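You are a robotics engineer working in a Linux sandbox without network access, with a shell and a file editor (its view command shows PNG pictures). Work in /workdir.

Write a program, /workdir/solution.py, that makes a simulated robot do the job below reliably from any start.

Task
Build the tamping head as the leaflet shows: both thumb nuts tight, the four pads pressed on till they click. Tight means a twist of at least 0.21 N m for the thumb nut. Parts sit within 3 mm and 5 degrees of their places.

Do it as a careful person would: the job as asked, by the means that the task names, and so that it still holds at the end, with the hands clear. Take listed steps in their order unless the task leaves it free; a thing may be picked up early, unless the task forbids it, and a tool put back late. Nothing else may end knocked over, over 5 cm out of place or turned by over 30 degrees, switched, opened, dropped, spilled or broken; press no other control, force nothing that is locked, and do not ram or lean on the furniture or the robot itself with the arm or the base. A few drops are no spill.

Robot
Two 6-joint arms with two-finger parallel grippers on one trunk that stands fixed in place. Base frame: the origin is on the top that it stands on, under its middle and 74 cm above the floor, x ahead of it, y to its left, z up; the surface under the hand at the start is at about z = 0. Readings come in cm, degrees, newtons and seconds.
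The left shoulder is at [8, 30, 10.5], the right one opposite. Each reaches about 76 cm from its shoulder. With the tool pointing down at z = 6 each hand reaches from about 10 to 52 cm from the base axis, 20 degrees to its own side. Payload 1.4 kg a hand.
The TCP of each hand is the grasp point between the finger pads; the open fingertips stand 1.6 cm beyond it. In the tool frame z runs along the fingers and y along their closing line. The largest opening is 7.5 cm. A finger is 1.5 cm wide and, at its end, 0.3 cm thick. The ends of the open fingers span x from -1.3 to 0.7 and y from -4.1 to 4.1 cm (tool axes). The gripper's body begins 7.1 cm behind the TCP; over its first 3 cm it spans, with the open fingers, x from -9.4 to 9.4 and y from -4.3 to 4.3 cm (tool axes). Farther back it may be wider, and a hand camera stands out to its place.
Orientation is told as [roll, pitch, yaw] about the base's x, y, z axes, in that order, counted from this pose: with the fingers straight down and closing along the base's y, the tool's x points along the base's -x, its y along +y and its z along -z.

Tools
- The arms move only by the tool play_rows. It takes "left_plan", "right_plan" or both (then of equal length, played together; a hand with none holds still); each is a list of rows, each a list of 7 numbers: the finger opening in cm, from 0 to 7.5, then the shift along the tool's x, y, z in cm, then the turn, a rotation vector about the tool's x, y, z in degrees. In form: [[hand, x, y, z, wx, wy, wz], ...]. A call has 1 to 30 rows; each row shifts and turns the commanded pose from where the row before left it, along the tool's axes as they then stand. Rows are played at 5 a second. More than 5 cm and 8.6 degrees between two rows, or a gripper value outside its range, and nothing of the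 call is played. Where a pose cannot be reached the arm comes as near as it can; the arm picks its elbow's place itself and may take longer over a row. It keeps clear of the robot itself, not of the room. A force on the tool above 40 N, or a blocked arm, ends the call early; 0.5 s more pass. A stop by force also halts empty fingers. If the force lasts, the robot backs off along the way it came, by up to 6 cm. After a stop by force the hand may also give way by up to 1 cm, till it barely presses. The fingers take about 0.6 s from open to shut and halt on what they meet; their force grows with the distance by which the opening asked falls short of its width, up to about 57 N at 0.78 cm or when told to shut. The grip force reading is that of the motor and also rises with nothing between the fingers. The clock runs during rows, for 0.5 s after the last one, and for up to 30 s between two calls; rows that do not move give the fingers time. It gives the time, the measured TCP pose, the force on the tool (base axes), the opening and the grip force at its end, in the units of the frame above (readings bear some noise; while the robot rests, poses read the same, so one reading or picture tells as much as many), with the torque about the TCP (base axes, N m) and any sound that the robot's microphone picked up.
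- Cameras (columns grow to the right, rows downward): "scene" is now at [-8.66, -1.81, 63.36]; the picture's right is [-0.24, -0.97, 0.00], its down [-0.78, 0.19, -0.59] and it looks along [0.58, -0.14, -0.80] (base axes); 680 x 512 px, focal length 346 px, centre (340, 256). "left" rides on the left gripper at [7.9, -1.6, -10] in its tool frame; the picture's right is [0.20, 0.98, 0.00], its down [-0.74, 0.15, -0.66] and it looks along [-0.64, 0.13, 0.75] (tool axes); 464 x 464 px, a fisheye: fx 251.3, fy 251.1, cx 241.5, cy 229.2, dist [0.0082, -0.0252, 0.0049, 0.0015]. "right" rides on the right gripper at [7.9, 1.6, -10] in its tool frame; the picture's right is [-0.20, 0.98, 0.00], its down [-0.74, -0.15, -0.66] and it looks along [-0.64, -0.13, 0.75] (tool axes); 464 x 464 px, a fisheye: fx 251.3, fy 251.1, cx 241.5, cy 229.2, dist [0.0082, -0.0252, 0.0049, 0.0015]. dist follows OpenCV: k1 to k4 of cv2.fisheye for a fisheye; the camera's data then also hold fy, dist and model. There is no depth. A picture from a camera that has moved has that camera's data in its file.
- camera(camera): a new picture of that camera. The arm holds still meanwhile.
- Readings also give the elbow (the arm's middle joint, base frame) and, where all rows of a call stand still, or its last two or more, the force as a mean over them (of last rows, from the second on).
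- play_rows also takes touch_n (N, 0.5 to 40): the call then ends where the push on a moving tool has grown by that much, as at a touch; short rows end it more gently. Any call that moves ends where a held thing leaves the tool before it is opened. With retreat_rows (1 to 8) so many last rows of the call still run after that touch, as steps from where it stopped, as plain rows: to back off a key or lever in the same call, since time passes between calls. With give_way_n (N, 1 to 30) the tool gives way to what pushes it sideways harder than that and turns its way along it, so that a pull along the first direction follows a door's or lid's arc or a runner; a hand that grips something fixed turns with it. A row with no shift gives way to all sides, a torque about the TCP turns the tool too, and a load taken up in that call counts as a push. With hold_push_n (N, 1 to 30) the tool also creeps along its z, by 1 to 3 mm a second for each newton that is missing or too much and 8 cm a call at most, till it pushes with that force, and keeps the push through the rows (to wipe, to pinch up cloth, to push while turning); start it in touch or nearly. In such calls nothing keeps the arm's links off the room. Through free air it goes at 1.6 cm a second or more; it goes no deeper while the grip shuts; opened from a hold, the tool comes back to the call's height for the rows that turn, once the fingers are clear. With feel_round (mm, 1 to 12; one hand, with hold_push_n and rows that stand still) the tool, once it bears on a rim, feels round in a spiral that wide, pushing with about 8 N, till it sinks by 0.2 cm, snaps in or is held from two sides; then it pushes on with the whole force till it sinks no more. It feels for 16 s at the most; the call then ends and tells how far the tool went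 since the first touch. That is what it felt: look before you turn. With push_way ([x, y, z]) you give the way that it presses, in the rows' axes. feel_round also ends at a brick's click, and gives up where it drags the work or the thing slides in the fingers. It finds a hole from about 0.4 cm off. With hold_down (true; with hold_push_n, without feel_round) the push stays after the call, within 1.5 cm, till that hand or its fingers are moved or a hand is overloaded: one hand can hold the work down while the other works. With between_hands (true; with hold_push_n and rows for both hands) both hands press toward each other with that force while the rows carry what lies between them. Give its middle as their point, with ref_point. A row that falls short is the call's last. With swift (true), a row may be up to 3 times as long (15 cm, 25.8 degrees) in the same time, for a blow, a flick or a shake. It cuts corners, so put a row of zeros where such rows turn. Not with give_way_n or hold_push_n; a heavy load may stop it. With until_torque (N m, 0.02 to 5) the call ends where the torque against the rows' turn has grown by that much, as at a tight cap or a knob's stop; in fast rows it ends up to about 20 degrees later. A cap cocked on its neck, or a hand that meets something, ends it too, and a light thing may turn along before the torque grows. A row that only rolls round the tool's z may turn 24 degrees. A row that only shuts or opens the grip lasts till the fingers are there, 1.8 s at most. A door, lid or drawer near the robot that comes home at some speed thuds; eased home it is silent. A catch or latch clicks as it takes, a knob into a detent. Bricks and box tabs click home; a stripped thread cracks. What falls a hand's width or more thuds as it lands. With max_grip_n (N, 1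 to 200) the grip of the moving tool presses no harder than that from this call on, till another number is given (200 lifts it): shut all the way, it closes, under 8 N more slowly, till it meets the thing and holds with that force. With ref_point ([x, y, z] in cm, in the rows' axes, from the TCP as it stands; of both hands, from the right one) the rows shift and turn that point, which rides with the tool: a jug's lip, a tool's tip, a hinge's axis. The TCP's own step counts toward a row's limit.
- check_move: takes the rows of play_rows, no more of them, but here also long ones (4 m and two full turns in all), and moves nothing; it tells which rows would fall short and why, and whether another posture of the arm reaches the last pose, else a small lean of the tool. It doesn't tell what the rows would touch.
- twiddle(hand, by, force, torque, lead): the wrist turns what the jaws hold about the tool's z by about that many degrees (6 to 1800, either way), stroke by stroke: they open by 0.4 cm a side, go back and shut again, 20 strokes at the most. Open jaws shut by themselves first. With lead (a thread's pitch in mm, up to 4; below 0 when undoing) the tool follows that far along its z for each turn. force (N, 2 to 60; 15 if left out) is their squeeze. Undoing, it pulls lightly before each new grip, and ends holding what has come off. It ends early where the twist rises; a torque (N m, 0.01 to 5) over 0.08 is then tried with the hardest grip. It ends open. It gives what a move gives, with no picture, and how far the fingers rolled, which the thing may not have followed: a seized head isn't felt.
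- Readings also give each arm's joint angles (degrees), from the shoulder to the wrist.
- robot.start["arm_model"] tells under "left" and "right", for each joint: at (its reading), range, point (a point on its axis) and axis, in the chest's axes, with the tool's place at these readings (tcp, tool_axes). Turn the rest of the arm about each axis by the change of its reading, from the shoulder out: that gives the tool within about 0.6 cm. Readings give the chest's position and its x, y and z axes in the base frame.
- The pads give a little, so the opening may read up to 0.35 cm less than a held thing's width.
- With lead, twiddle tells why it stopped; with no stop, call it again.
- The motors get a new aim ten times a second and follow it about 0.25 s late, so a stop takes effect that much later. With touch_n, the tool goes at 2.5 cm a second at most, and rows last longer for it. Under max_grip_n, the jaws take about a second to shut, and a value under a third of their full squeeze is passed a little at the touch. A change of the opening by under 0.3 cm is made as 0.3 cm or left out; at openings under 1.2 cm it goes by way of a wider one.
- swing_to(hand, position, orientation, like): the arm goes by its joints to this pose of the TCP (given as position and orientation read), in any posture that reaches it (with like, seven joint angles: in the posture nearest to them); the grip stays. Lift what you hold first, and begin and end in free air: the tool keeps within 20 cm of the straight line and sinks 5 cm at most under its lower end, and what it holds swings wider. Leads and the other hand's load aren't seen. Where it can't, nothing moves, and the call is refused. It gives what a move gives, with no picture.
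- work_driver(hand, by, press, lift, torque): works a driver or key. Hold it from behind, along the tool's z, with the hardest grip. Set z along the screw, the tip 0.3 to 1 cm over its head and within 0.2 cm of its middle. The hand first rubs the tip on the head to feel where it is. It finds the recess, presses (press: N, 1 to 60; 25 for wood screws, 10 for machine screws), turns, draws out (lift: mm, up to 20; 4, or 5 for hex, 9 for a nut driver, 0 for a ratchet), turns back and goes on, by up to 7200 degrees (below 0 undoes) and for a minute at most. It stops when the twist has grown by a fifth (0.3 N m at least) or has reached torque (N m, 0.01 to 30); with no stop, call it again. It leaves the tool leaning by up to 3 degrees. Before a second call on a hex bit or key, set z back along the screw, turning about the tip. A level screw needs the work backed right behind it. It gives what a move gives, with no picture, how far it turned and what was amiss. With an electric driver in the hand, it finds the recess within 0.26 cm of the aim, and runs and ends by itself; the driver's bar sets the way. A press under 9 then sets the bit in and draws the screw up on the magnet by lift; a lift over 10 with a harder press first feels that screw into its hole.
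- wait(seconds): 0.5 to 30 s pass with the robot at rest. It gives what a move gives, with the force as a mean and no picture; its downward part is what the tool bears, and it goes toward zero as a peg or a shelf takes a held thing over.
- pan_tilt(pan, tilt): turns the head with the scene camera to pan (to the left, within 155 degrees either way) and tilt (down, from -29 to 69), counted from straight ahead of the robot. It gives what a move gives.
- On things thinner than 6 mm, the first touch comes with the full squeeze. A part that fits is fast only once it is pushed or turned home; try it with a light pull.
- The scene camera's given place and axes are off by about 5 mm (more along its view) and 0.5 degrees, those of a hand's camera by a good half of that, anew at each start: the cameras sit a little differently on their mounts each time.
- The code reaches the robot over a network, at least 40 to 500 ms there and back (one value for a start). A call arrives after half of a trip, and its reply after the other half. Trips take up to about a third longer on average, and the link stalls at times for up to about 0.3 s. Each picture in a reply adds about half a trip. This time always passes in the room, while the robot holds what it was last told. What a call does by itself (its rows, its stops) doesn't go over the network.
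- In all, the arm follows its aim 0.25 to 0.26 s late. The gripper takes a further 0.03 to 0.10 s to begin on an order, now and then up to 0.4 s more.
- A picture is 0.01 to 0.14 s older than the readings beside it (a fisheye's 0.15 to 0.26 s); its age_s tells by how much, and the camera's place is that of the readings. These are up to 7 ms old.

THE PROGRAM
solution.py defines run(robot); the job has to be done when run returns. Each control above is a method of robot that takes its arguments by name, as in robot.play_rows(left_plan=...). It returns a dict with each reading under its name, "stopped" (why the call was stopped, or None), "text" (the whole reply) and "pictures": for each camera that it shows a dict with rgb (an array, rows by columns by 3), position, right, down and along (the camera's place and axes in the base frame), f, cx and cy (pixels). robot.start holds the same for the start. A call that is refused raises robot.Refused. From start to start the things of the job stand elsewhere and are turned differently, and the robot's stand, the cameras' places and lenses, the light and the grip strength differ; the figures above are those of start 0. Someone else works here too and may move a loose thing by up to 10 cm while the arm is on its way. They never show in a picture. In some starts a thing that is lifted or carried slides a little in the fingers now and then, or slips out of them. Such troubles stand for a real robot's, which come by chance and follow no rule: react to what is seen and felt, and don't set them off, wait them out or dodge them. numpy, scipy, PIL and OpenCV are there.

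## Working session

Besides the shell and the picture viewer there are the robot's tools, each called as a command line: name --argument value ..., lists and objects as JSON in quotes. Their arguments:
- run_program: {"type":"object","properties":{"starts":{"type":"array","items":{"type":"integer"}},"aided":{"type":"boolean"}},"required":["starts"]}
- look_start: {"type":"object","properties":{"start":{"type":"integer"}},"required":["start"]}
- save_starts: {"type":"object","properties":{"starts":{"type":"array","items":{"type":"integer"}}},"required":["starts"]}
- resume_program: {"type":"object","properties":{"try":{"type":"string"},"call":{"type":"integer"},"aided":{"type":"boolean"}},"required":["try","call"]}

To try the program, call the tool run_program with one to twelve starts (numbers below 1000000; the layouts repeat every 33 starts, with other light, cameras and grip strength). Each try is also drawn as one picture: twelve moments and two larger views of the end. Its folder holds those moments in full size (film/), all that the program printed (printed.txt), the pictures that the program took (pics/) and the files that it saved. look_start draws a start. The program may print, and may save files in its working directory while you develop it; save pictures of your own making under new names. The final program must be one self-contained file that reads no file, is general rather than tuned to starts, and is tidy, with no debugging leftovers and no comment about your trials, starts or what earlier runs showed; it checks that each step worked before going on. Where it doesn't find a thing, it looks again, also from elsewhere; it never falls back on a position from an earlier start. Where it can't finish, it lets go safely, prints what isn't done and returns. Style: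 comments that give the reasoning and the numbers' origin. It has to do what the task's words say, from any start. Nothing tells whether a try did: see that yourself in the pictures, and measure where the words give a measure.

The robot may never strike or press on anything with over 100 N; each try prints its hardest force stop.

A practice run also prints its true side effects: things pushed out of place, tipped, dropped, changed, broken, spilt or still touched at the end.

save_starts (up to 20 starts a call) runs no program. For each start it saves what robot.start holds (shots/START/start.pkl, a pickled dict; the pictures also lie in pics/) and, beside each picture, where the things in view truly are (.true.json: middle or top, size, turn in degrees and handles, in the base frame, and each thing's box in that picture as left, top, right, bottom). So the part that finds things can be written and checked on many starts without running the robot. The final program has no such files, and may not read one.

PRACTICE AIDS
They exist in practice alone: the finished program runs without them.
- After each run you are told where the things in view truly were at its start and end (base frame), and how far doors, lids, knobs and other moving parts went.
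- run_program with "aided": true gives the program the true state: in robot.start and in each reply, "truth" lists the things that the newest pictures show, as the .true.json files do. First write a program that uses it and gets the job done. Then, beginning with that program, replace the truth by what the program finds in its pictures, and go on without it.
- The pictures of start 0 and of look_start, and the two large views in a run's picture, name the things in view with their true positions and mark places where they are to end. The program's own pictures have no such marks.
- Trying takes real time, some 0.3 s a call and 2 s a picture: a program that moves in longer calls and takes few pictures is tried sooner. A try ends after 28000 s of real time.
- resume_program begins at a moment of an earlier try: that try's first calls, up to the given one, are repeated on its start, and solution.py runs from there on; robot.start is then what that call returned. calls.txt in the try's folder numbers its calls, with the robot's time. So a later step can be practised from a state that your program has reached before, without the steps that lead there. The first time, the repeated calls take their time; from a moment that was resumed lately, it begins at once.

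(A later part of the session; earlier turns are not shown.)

run_program --starts '[200,201,202,203,204,205,206,207,208,209,210,211]' --aided false

```text
start 200: the program ran to its end; ended at 1975 s after 683 calls; force stops 0; side effects: none; picture: runs/046_start200/film.png
truly, at the start (base frame, cm): air manifold middle [33.4, -12.6, 5.0], turned -129.0 degrees; cylinder barrel middle [56.3, 19.4, 2.5], turned 37.0 degrees; piston rod middle [26.1, 18.8, 3.8], turned -126.0 degrees; cylinder barrel middle [22.5, 10.4, 2.5], turned 4.0 degrees; piston rod middle [33.2, 13.6, 3.8], turned 34.0 degrees; cylinder barrel middle [15.7, 13.3, 2.5], turned -171.0 degrees; piston rod middle [57.7, 3.1, 3.8], turned 26.0 degrees; cylinder barrel middle [48.0, 7.6, 2.5], turned -49.0 degrees; piston rod middle [34.5, 31.3, 3.8], turned -8.0 degrees; guide plate middle [12.8, -7.2, 0.6], turned 95.0 degrees; tamping pad middle [30.6, -35.7, 1.3], turned -81.0 degrees; tamping pad middle [41.6, -54.1, 1.3], turned 54.0 degrees; tamping pad middle [20.8, -38.8, 1.3], turned 0.0 degrees; tamping pad middle [23.7, -53.3, 1.3], turned 45.0 degrees; thumb nut middle [37.0, -35.0, 0.9], turned -9.0 degrees; thumb nut middle [35.0, -44.1, 0.9], turned 142.0 degrees
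truly, at the end (base frame, cm): air manifold middle [33.4, -12.6, 5.0], turned -129.0 degrees; cylinder barrel middle [27.7, -19.5, 5.0], turned -74.0 degrees; piston rod middle [34.5, -9.7, 6.9], turned -160.0 degrees; cylinder barrel middle [31.3, -14.6, 5.1], turned -28.0 degrees; piston rod middle [31.0, -14.5, 6.9], turned 4.0 degrees; cylinder barrel middle [34.8, -9.7, 5.2], turned 154.0 degrees; piston rod middle [27.5, -19.4, 6.9], turned 11.0 degrees; cylinder barrel middle [38.7, -5.3, 5.1], turned -37.0 degrees; piston rod middle [38.3, -5.0, 6.9], turned -60.0 degrees; guide plate middle [32.3, -11.9, 10.2], turned 56.0 degrees; tamping pad middle [30.6, -35.7, 1.3], turned -81.0 degrees; tamping pad middle [41.6, -54.1, 1.3], turned 54.0 degrees; tamping pad middle [20.8, -38.8, 1.3], turned 0.0 degrees; thumb nut middle [37.0, -35.0, 0.9], turned -9.0 degrees; thumb nut middle [35.0, -44.1, 0.9], turned 142.0 degrees
A step has failed, as a barrel has slipped out of the hand.
A step has failed, as a guide plate has slipped out of the hand.
A step has failed, as no arm can get a guide plate to its place.
A step has failed, as no arm can get a guide plate to its place.
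A step has failed, as no arm can get a guide plate to its place.
A step has failed, as no arm can get a guide plate to its place.
A step has failed, as no guide plate is to be seen.
A step has failed, as no guide plate is to be seen.
A step has failed, as no guide plate is to be seen.
Giving up, as no guide plate is to be seen. Not done: fitting the guide plate, starting the thumb nuts, tightening the thumb nuts, pressing the pads on.

start 201: the program ran to its end; ended at 1664 s after 704 calls; force stops 0; side effects: none; picture: runs/046_start201/film.png
truly, at the start (base frame, cm): air manifold middle [32.8, 7.3, 5.0], turned -128.0 degrees; cylinder barrel middle [36.8, 51.7, 2.5], turned 75.0 degrees; piston rod middle [54.6, 40.4, 3.8], turned -120.0 degrees; cylinder barrel middle [49.0, 28.6, 2.5], turned 120.0 degrees; piston rod middle [42.6, 32.2, 3.8], turned -144.0 degrees; cylinder barrel middle [23.0, 26.4, 2.5], turned -42.0 degrees; piston rod middle [42.8, 41.2, 3.8], turned 10.0 degrees; cylinder barrel middle [56.7, 48.1, 2.5], turned 146.0 degrees; piston rod middle [51.0, 17.2, 3.8], turned 37.0 degrees; guide plate middle [26.5, 17.1, 0.6], turned -138.0 degrees; tamping pad middle [16.2, 19.4, 1.3], turned 146.0 degrees; tamping pad middle [24.3, -13.8, 1.3], turned -90.0 degrees; tamping pad middle [33.8, -7.8, 1.3], turned 38.0 degrees; tamping pad middle [12.8, -22.4, 1.3], turned 101.0 degrees; thumb nut middle [42.8, 1.4, 0.9], turned 151.0 degrees; thumb nut middle [39.8, -4.2, 0.9], turned -94.0 degrees
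truly, at the end (base frame, cm): air manifold middle [32.8, 7.3, 5.0], turned -128.0 degrees; cylinder barrel middle [30.9, 5.0, 4.9], turned -53.0 degrees; piston rod middle [38.3, 14.5, 6.8], turned -157.0 degrees; cylinder barrel middle [34.7, 9.7, 4.9], turned 83.0 degrees; cylinder barrel middle [27.3, 0.2, 4.9], turned -120.0 degrees; piston rod middle [34.6, 9.7, 6.8], turned -57.0 degrees; cylinder barrel middle [38.3, 14.5, 4.9], turned 169.0 degrees; guide plate middle [32.7, 7.4, 8.0], turned -128.0 degrees; tamping pad middle [34.6, 9.7, 10.9], turned 129.0 degrees; tamping pad middle [30.9, 5.0, 10.9], turned -89.0 degrees; tamping pad middle [27.3, 0.3, 10.9], turned -49.0 degrees; tamping pad middle [38.3, 14.5, 10.9], turned 155.0 degrees; thumb nut middle [41.2, 18.2, 9.4], turned 84.0 degrees; thumb nut middle [24.4, -3.5, 9.5], turned -77.0 degrees
The tamping head is built.

start 202: the program ran to its end; ended at 1540 s after 749 calls; force stops 0; side effects: none; picture: runs/046_start202/film.png
truly, at the start (base frame, cm): air manifold middle [37.6, 15.2, 5.0], turned -138.0 degrees; cylinder barrel middle [41.1, 55.3, 2.5], turned -10.0 degrees; piston rod middle [48.3, 7.4, 3.8], turned 149.0 degrees; cylinder barrel middle [38.3, 48.5, 2.5], turned 60.0 degrees; piston rod middle [49.8, 39.1, 3.8], turned 121.0 degrees; cylinder barrel middle [49.1, 32.3, 2.5], turned -31.0 degrees; piston rod middle [64.3, 25.9, 3.8], turned 41.0 degrees; cylinder barrel middle [23.0, 27.2, 2.5], turned -149.0 degrees; piston rod middle [19.4, 34.8, 3.8], turned -163.0 degrees; guide plate middle [30.9, 22.6, 0.6], turned -133.0 degrees; tamping pad middle [15.3, -16.4, 1.3], turned -75.0 degrees; tamping pad middle [14.5, 18.6, 1.3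], turned -82.0 degrees; tamping pad middle [25.8, -13.2, 1.3], turned 47.0 degrees; tamping pad middle [21.7, -1.5, 1.3], turned 59.0 degrees; thumb nut middle [38.5, 2.8, 0.9], turned 107.0 degrees; thumb nut middle [30.6, -5.0, 0.9], turned 134.0 degrees
truly, at the end (base frame, cm): air manifold middle [37.6, 15.2, 5.0], turned -138.0 degrees; cylinder barrel middle [44.3, 21.2, 4.9], turned -8.0 degrees; piston rod middle [30.9, 9.2, 6.8], turned 140.0 degrees; cylinder barrel middle [35.4, 13.2, 4.9], turned 2.0 degrees; cylinder barrel middle [39.8, 17.2, 4.9], turned -21.0 degrees; cylinder barrel middle [30.9, 9.2, 4.9], turned -146.0 degrees; guide plate middle [37.6, 15.2, 8.0], turned -138.0 degrees; tamping pad middle [30.9, 9.2, 10.9], turned -42.0 degrees; tamping pad middle [39.8, 17.2, 10.9], turned -50.0 degrees; tamping pad middle [44.3, 21.2, 10.9], turned 109.0 degrees; tamping pad middle [35.4, 13.2, 10.9], turned 91.0 degrees; thumb nut middle [47.8, 24.3, 9.4], turned 59.0 degrees; thumb nut middle [27.4, 6.0, 9.5], turned 128.0 degrees
The tamping head is built.

start 203: the program ran to its end; ended at 2258 s after 877 calls; force stops 0; side effects: none; picture: runs/046_start203/film.png
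truly, at the start (base frame, cm): air manifold middle [32.8, -5.9, 5.0], turned -87.0 degrees; cylinder barrel middle [50.1, 11.9, 2.5], turned 124.0 degrees; piston rod middle [47.7, 27.2, 3.8], turned 111.0 degrees; cylinder barrel middle [24.1, 22.6, 2.5], turned -90.0 degrees; piston rod middle [19.7, 9.9, 3.8], turned -65.0 degrees; cylinder barrel middle [49.8, 0.9, 2.5], turned -157.0 degrees; piston rod middle [20.3, 38.2, 3.8], turned 124.0 degrees; cylinder barrel middle [32.6, 36.4, 2.5], turned -78.0 degrees; piston rod middle [44.5, -7.6, 3.8], turned -132.0 degrees; guide plate middle [11.0, 2.1, 0.6], turned 101.0 degrees; tamping pad middle [37.8, -28.0, 1.3], turned -148.0 degrees; tamping pad middle [22.0, -14.0, 1.3], turned -124.0 degrees; tamping pad middle [45.8, -17.6, 1.3], turned 103.0 degrees; tamping pad middle [26.8, -25.8, 1.3], turned 14.0 degrees; thumb nut middle [43.7, -0.8, 0.9], turned 53.0 degrees; thumb nut middle [41.8, -42.3, 0.9], turned 35.0 degrees
truly, at the end (base frame, cm): air manifold middle [32.8, -5.9, 5.0], turned -87.0 degrees; cylinder barrel middle [32.9, -8.9, 4.9], turned 98.0 degrees; piston rod middle [32.6, -2.9, 6.8], turned 67.0 degrees; cylinder barrel middle [33.3, -14.9, 4.9], turned -114.0 degrees; cylinder barrel middle [32.6, -2.9, 4.9], turned -141.0 degrees; piston rod middle [32.2, 3.1, 6.8], turned 36.0 degrees; cylinder barrel middle [32.3, 3.1, 4.9], turned -154.0 degrees; guide plate middle [32.8, -5.9, 8.0], turned 93.0 degrees; tamping pad middle [32.9, -8.9, 10.9], turned -116.0 degrees; tamping pad middle [32.2, 3.1, 10.9], turned -121.0 degrees; tamping pad middle [33.3, -14.9, 10.9], turned 126.0 degrees; tamping pad middle [32.6, -2.9, 10.9], turned 47.0 degrees; thumb nut middle [32.0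, 7.8, 9.5], turned 55.0 degrees; thumb nut middle [33.6, -19.6, 9.4], turned -23.0 degrees
A step has failed, as something holds the hand back.
A step has failed, as the right arm was stopped on its way.
A step has failed, as a thumb nut has slipped out of the hand.
The tamping head is built.

start 204: the program ran to its end; ended at 1532 s after 695 calls; force stops 0; side effects: none; picture: runs/046_start204/film.png
truly, at the start (base frame, cm): air manifold middle [37.0, -1.2, 5.0], turned -93.0 degrees; cylinder barrel middle [26.3, 12.1, 2.5], turned 167.0 degrees; piston rod middle [28.7, 31.3, 3.8], turned -120.0 degrees; cylinder barrel middle [20.2, 2.9, 2.5], turned -135.0 degrees; piston rod middle [34.8, 26.6, 3.8], turned -94.0 degrees; cylinder barrel middle [20.6, 15.9, 2.5], turned 61.0 degrees; piston rod middle [45.6, -1.6, 3.8], turned -36.0 degrees; cylinder barrel middle [10.2, 15.2, 2.5], turned -163.0 degrees; piston rod middle [44.8, 42.2, 3.8], turned 56.0 degrees; guide plate middle [13.2, -7.9, 0.6], turned -93.0 degrees; tamping pad middle [46.9, -34.8, 1.3], turned 53.0 degrees; tamping pad middle [25.8, -13.6, 1.3], turned 148.0 degrees; tamping pad middle [24.0, -24.3, 1.3], turned -174.0 degrees; tamping pad middle [57.1, -20.6, 1.3], turned 134.0 degrees; thumb nut middle [45.7, 7.4, 0.9], turned -21.0 degrees; thumb nut middle [46.6, -20.8, 0.9], turned -3.0 degrees
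truly, at the end (base frame, cm): air manifold middle [37.0, -1.2, 5.0], turned -93.0 degrees; cylinder barrel middle [36.7, -4.1, 4.9], turned 123.0 degrees; piston rod middle [36.4, -10.2, 6.8], turned 175.0 degrees; cylinder barrel middle [37.1, 1.8, 4.9], turned -157.0 degrees; piston rod middle [36.7, -4.2, 6.8], turned -135.0 degrees; cylinder barrel middle [37.4, 7.8, 4.9], turned 58.0 degrees; piston rod middle [37.1, 1.7, 6.8], turned -39.0 degrees; cylinder barrel middle [36.4, -10.1, 4.9], turned -107.0 degrees; guide plate middle [36.9, -1.2, 8.0], turned -93.0 degrees; tamping pad middle [36.4, -10.2, 10.9], turned 110.0 degrees; tamping pad middle [37.4, 7.8, 10.9], turned 175.0 degrees; tamping pad middle [36.7, -4.2, 10.9], turned -97.0 degrees; tamping pad middle [37.1, 1.7, 10.9], turned -168.0 degrees; thumb nut middle [37.7, 12.5, 9.4], turned -31.0 degrees; thumb nut middle [36.2, -14.9, 9.5], turned 8.0 degrees
A step has failed, as a barrel rests otherwise than it seemed to.
The tamping head is built.

start 205: the program ran to its end; ended at 1749 s after 744 calls; force stops 0; side effects: none; picture: runs/046_start205/film.png
truly, at the start (base frame, cm): air manifold middle [38.4, -14.8, 5.0], turned -90.0 degrees; cylinder barrel middle [20.0, 7.8, 2.5], turned 101.0 degrees; piston rod middle [27.6, 12.8, 3.8], turned -36.0 degrees; cylinder barrel middle [11.4, 0.4, 2.5], turned -18.0 degrees; piston rod middle [31.4, -15.1, 3.8], turned -73.0 degrees; cylinder barrel middle [10.3, 13.1, 2.5], turned 46.0 degrees; piston rod middle [31.6, 27.3, 3.8], turned 54.0 degrees; cylinder barrel middle [51.2, 26.6, 2.5], turned 126.0 degrees; piston rod middle [51.2, 9.2, 3.8], turned -37.0 degrees; guide plate middle [23.9, -12.8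, 0.6], turned -87.0 degrees; tamping pad middle [12.5, -9.0, 1.3], turned 175.0 degrees; tamping pad middle [33.3, -52.9, 1.3], turned -73.0 degrees; tamping pad middle [13.5, -23.4, 1.3], turned -65.0 degrees; tamping pad middle [22.1, -39.1, 1.3], turned 156.0 degrees; thumb nut middle [34.5, -35.2, 0.9], turned 147.0 degrees; thumb nut middle [40.0, -34.9, 0.9], turned -174.0 degrees
truly, at the end (base frame, cm): air manifold middle [38.4, -14.8, 5.0], turned -90.0 degrees; cylinder barrel middle [38.4, -11.8, 4.9], turned 69.0 degrees; piston rod middle [38.4, -11.8, 6.8], turned -66.0 degrees; cylinder barrel middle [38.4, -23.8, 4.9], turned 1.0 degrees; cylinder barrel middle [38.4, -17.8, 4.9], turned -14.0 degrees; piston rod middle [38.4, -5.8, 6.8], turned 11.0 degrees; cylinder barrel middle [38.4, -5.8, 4.9], turned 66.0 degrees; piston rod middle [38.4, -17.8, 6.8], turned -57.0 degrees; guide plate middle [38.4, -14.7, 8.0], turned -90.0 degrees; tamping pad middle [38.4, -11.8, 10.9], turned 144.0 degrees; tamping pad middle [38.4, -17.8, 10.9], turned -23.0 degrees; tamping pad middle [38.4, -5.8, 10.9], turned -95.0 degrees; thumb nut middle [38.5, -1.1, 9.4], turned 59.0 degrees
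A step has failed, as a barrel rests otherwise than it seemed to.
A step has failed, as something is in the way of a piston rod.
The tamping head is built.

start 206: the program ran to its end; ended at 1919 s after 760 calls; force stops 0; side effects: none; picture: runs/046_start206/film.png
truly, at the start (base frame, cm): air manifold middle [38.2, 14.6, 5.0], turned -134.0 degrees; cylinder barrel middle [37.0, -2.0, 2.5], turned -105.0 degrees; piston rod middle [52.2, 35.5, 3.8], turned -55.0 degrees; piston rod middle [47.1, 11.6, 3.8], turned 86.0 degrees; cylinder barrel middle [43.5, 31.8, 2.5], turned 165.0 degrees; piston rod middle [56.8, 39.2, 3.8], turned 167.0 degrees; cylinder barrel middle [36.1, 43.2, 2.5], turned 65.0 degrees; piston rod middle [53.1, 12.7, 3.8], turned 137.0 degrees; guide plate middle [26.7, 19.5, 0.6], turned -148.0 degrees; tamping pad middle [19.7, -14.4, 1.3], turned 58.0 degrees; tamping pad middle [21.3, 0.0, 1.3], turned 37.0 degrees; tamping pad middle [7.0, -15.3, 1.3], turned -41.0 degrees; tamping pad middle [26.1, -21.0, 1.3], turned 178.0 degrees; thumb nut middle [25.4, -9.3, 0.9], turned 102.0 degrees; thumb nut middle [16.0, -7.7, 0.9], turned -137.0 degrees; piston seals carton middle [26.9, -46.7, 4.0], turned -139.0 degrees
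truly, at the end (base frame, cm): air manifold middle [38.2, 14.6, 5.0], turned -134.0 degrees; cylinder barrel middle [32.0, 8.1, 4.9], turned -98.0 degrees; cylinder barrel middle [44.4, 21.2, 4.9], turned -3.0 degrees; cylinder barrel middle [40.2, 16.8, 4.9], turned 141.0 degrees; cylinder barrel middle [36.1, 12.5, 4.9], turned 72.0 degrees; guide plate middle [38.1, 14.6, 8.0], turned -134.0 degrees; tamping pad middle [44.4, 21.2, 10.9], turned 154.0 degrees; tamping pad middle [36.1, 12.5, 10.9], turned 93.0 degrees; tamping pad middle [40.2, 16.8, 10.9], turned 106.0 degrees; tamping pad middle [32.0, 8.1, 10.9], turned -146.0 degrees; thumb nut middle [28.8, 4.7, 9.5], turned 110.0 degrees; thumb nut middle [47.6, 24.5, 9.4], turned -135.0 degrees
A step has failed, as the left arm was stopped on its way.
A step has failed, as the way to a place is barred.
A step has failed, as the way to a place is barred.
A step has failed, as the left arm was stopped on its way.
The tamping head is built.

start 207: the program ran to its end; ended at 1651 s after 761 calls; force stops 0; side effects: none; picture: runs/046_start207/film.png
truly, at the start (base frame, cm): air manifold middle [39.6, 17.3, 5.0], turned -133.0 degrees; cylinder barrel middle [37.1, 40.3, 2.5], turned -116.0 degrees; piston rod middle [58.5, 40.8, 3.8], turned -55.0 degrees; cylinder barrel middle [59.6, 55.7, 2.5], turned 33.0 degrees; piston rod middle [46.7, 38.8, 3.8], turned -63.0 degrees; cylinder barrel middle [52.1, 6.3, 2.5], turned -93.0 degrees; piston rod middle [56.0, 18.7, 3.8], turned -94.0 degrees; cylinder barrel middle [41.1, 7.7, 2.5], turned -145.0 degrees; piston rod middle [75.6, 41.2, 3.8], turned 48.0 degrees; guide plate middle [33.6, 22.9, 0.6], turned -136.0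 degrees; tamping pad middle [13.4, -2.1, 1.3], turned 14.0 degrees; tamping pad middle [20.1, -20.1, 1.3], turned -21.0 degrees; tamping pad middle [46.4, -0.7, 1.3], turned -122.0 degrees; tamping pad middle [31.5, -4.5, 1.3], turned 96.0 degrees; thumb nut middle [17.2, 23.1, 0.9], turned -83.0 degrees; thumb nut middle [8.7, 5.1, 0.9], turned 101.0 degrees
truly, at the end (base frame, cm): air manifold middle [39.6, 17.3, 5.0], turned -133.0 degrees; cylinder barrel middle [37.6, 15.1, 4.9], turned -158.0 degrees; cylinder barrel middle [33.4, 10.7, 4.9], turned 50.0 degrees; cylinder barrel middle [45.7, 23.8, 4.9], turned -56.0 degrees; cylinder barrel middle [41.6, 19.4, 4.9], turned -107.0 degrees; guide plate middle [39.6, 17.2, 8.0], turned -133.0 degrees; tamping pad middle [33.4, 10.7, 10.9], turned 152.0 degrees; tamping pad middle [45.7, 23.8, 10.9], turned 95.0 degrees; tamping pad middle [37.5, 15.1, 10.9], turned -115.0 degrees; tamping pad middle [41.6, 19.4, 10.9], turned 153.0 degrees; thumb nut middle [30.2, 7.3, 9.5], turned -60.0 degrees; thumb nut middle [49.0, 27.3, 9.4], turned 154.0 degrees
A step has failed, as the left hand cannot get there.
A step has failed, as a thumb nut rests otherwise than it seemed to.
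The tamping head is built.

start 208: the program ran to its end; ended at 2298 s after 918 calls; force stops 0; side effects: none; picture: runs/046_start208/film.png
truly, at the start (base frame, cm): air manifold middle [30.8, -0.5, 5.0], turned -89.0 degrees; cylinder barrel middle [15.9, -0.8, 2.5], turned -9.0 degrees; piston rod middle [42.0, 12.7, 3.8], turned -140.0 degrees; cylinder barrel middle [49.2, 31.0, 2.5], turned 81.0 degrees; piston rod middle [44.2, 7.1, 3.8], turned -93.0 degrees; cylinder barrel middle [9.8, -6.0, 2.5], turned 116.0 degrees; piston rod middle [51.5, -2.3, 3.8], turned 136.0 degrees; cylinder barrel middle [28.8, 34.2, 2.5], turned -18.0 degrees; piston rod middle [12.4, 17.5, 3.8], turned 146.0 degrees; guide plate middle [23.0, -2.0, 0.6], turned -90.0 degrees; tamping pad middle [36.6, -27.7, 1.3], turned -163.0 degrees; tamping pad middle [21.1, -24.1, 1.3], turned -98.0 degrees; tamping pad middle [43.6, -1.2, 1.3], turned 164.0 degrees; tamping pad middle [39.1, -21.0, 1.3], turned 179.0 degrees; thumb nut middle [48.4, -40.1, 0.9], turned -47.0 degrees; thumb nut middle [28.6, -31.8, 0.9], turned 17.0 degrees
truly, at the end (base frame, cm): air manifold middle [30.8, -0.5, 5.0], turned -89.0 degrees; cylinder barrel middle [30.6, 8.5, 4.9], turned -19.0 degrees; cylinder barrel middle [30.7, 2.5, 4.9], turned 29.0 degrees; piston rod middle [30.7, 2.5, 6.8], turned -111.0 degrees; cylinder barrel middle [30.9, -9.5, 4.9], turned -172.0 degrees; piston rod middle [30.9, -9.5, 6.8], turned 147.0 degrees; cylinder barrel middle [30.8, -3.4, 4.9], turned -88.0 degrees; piston rod middle [30.8, -3.5, 6.8], turned -173.0 degrees; guide plate middle [30.8, -0.4, 8.0], turned -89.0 degrees; tamping pad middle [30.8, -3.5, 10.9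], turned -112.0 degrees; tamping pad middle [30.7, 2.5, 10.9], turned -17.0 degrees; tamping pad middle [30.5, 8.6, 10.9], turned 153.0 degrees; tamping pad middle [30.9, -9.5, 10.9], turned -140.0 degrees; thumb nut middle [31.0, -14.2, 9.5], turned -8.0 degrees; thumb nut middle [30.5, 13.2, 9.4], turned 14.0 degrees
A step has failed, as something holds the hand back.
A step has failed, as a pad rests otherwise than it seemed to.
The tamping head is built.

start 209: the program ran to its end; ended at 1469 s after 692 calls; force stops 0; side effects: none; picture: runs/046_start209/film.png
truly, at the start (base frame, cm): air manifold middle [33.5, 11.3, 5.0], turned -90.0 degrees; cylinder barrel middle [33.3, 38.2, 2.5], turned 138.0 degrees; piston rod middle [27.4, 43.5, 3.8], turned 32.0 degrees; cylinder barrel middle [22.5, 13.2, 2.5], turned -8.0 degrees; piston rod middle [42.5, 20.2, 3.8], turned 91.0 degrees; cylinder barrel middle [46.5, 53.9, 2.5], turned -105.0 degrees; piston rod middle [26.8, 31.2, 3.8], turned 95.0 degrees; cylinder barrel middle [43.3, 10.9, 2.5], turned 177.0 degrees; piston rod middle [23.0, 23.7, 3.8], turned -82.0 degrees; guide plate middle [14.3, 0.3, 0.6], turned -92.0 degrees; tamping pad middle [34.4, -12.6, 1.3], turned -132.0 degrees; tamping pad middle [42.0, -2.4, 1.3], turned -23.0 degrees; tamping pad middle [31.3, -23.7, 1.3], turned -133.0 degrees; tamping pad middle [35.5, -33.3, 1.3], turned -39.0 degrees; thumb nut middle [21.2, 1.4, 0.9], turned 53.0 degrees; thumb nut middle [47.4, 5.5, 0.9], turned -33.0 degrees
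truly, at the end (base frame, cm): air manifold middle [33.3, 11.3, 5.0], turned -90.0 degrees; cylinder barrel middle [33.3, 14.3, 4.9], turned 89.0 degrees; piston rod middle [33.3, 14.3, 6.8], turned -29.0 degrees; cylinder barrel middle [33.2, 2.3, 4.9], turned -18.0 degrees; cylinder barrel middle [33.3, 20.3, 4.9], turned 154.0 degrees; cylinder barrel middle [33.2, 8.3, 4.9], turned 136.0 degrees; guide plate middle [33.3, 11.2, 8.0], turned -90.0 degrees; tamping pad middle [33.3, 14.3, 10.9], turned -133.0 degrees; tamping pad middle [33.3, 20.3, 10.9], turned 8.0 degrees; tamping pad middle [33.2, 2.2, 10.9], turned -103.0 degrees; tamping pad middle [33.2, 8.3, 10.9], turned 13.0 degrees; thumb nut middle [33.4, 25.0, 9.4], turned 101.0 degrees; thumb nut middle [33.2, -2.4, 9.4], turned -89.0 degrees
A step has failed, as a pad rests otherwise than it seemed to.
The tamping head is built.

start 210: the program ran to its end; ended at 1667 s after 730 calls; force stops 0; side effects: none; picture: runs/046_start210/film.png
truly, at the start (base frame, cm): air manifold middle [32.3, 4.9, 5.0], turned -97.0 degrees; cylinder barrel middle [13.1, 9.4, 2.5], turned 90.0 degrees; piston rod middle [42.7, 20.2, 3.8], turned -175.0 degrees; cylinder barrel middle [22.8, 33.7, 2.5], turned 9.0 degrees; piston rod middle [46.8, 37.2, 3.8], turned 95.0 degrees; cylinder barrel middle [34.7, 34.3, 2.5], turned -100.0 degrees; piston rod middle [31.3, 55.7, 3.8], turned 66.0 degrees; cylinder barrel middle [21.8, 45.9, 2.5], turned 65.0 degrees; guide plate middle [19.8, 1.3, 0.6], turned -88.0 degrees; tamping pad middle [42.9, -15.7, 1.3], turned -125.0 degrees; tamping pad middle [25.6, -19.6, 1.3], turned 123.0 degrees; tamping pad middle [44.1, 12.8, 1.3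], turned 54.0 degrees; tamping pad middle [43.9, 0.6, 1.3], turned -124.0 degrees; thumb nut middle [50.6, 12.9, 0.9], turned 59.0 degrees; thumb nut middle [11.6, -14.8, 0.9], turned 107.0 degrees; piston holder middle [41.0, 37.0, 0.8], turned -90.0 degrees
truly, at the end (base frame, cm): air manifold middle [32.3, 4.9, 5.0], turned -97.0 degrees; cylinder barrel middle [31.2, -4.1, 4.9], turned 64.0 degrees; cylinder barrel middle [32.7, 7.8, 4.9], turned -48.0 degrees; piston rod middle [32.6, 7.8, 6.8], turned 47.0 degrees; cylinder barrel middle [31.9, 1.9, 4.9], turned -155.0 degrees; cylinder barrel middle [33.4, 13.8, 4.9], turned -43.0 degrees; guide plate middle [32.2, 4.8, 8.0], turned -97.0 degrees; tamping pad middle [31.1, -4.1, 10.9], turned -92.0 degrees; tamping pad middle [32.6, 7.8, 10.9], turned 156.0 degrees; tamping pad middle [33.4, 13.8, 10.9], turned 57.0 degrees; tamping pad middle [31.9, 1.9, 10.9], turned -122.0 degrees; thumb nut middle [34.0, 18.5, 9.4], turned 10.0 degrees; thumb nut middle [30.6, -8.7, 9.5], turned 55.0 degrees
A step has failed, as a barrel has slid in the fingers.
The tamping head is built.

start 211: the program ran to its end; ended at 1941 s after 799 calls; force stops 0; side effects: none; picture: runs/046_start211/film.png
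truly, at the start (base frame, cm): air manifold middle [38.1, 12.8, 5.0], turned -133.0 degrees; cylinder barrel middle [40.0, 37.1, 2.5], turned -148.0 degrees; piston rod middle [57.0, 52.5, 3.8], turned -64.0 degrees; cylinder barrel middle [60.4, 15.7, 2.5], turned -75.0 degrees; piston rod middle [66.0, 20.4, 3.8], turned -51.0 degrees; cylinder barrel middle [54.5, 32.8, 2.5], turned -38.0 degrees; piston rod middle [48.6, 12.8, 3.8], turned 30.0 degrees; cylinder barrel middle [47.1, 36.3, 2.5], turned 63.0 degrees; piston rod middle [79.2, 25.9, 3.8], turned 95.0 degrees; guide plate middle [24.7, 19.6, 0.6], turned -123.0 degrees; tamping pad middle [45.3, 5.6, 1.3], turned -100.0 degrees; tamping pad middle [18.8, -8.0, 1.3], turned 85.0 degrees; tamping pad middle [28.7, -9.6, 1.3], turned 24.0 degrees; tamping pad middle [22.3, -19.1, 1.3], turned 1.0 degrees; thumb nut middle [22.5, -0.3, 0.9], turned 22.0 degrees; thumb nut middle [14.8, -1.1, 0.9], turned -50.0 degrees
truly, at the end (base frame, cm): air manifold middle [38.1, 12.8, 5.0], turned -133.0 degrees; cylinder barrel middle [32.0, 6.1, 4.9], turned -175.0 degrees; cylinder barrel middle [36.1, 10.6, 4.9], turned -68.0 degrees; cylinder barrel middle [44.2, 19.4, 4.9], turned -30.0 degrees; cylinder barrel middle [40.1, 15.0, 4.9], turned 30.0 degrees; guide plate middle [38.1, 12.9, 8.0], turned -133.0 degrees; tamping pad middle [32.0, 6.2, 10.9], turned -82.0 degrees; tamping pad middle [44.1, 19.4, 10.9], turned -168.0 degrees; tamping pad middle [40.1, 15.0, 10.9], turned 52.0 degrees; tamping pad middle [36.0, 10.6, 10.9], turned 108.0 degrees; thumb nut middle [47.4, 22.9, 9.4], turned -158.0 degrees; thumb nut middle [28.8, 2.7, 9.5], turned -69.0 degrees
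A step has failed, as a barrel rests otherwise than it seemed to.
A step has failed, as a place is out of reach.
A step has failed, as no arm can get a piston rod to its place.
A step has failed, as no arm can get a piston rod to its place.
A step has failed, as the left hand cannot get there.
The tamping head is built.
```

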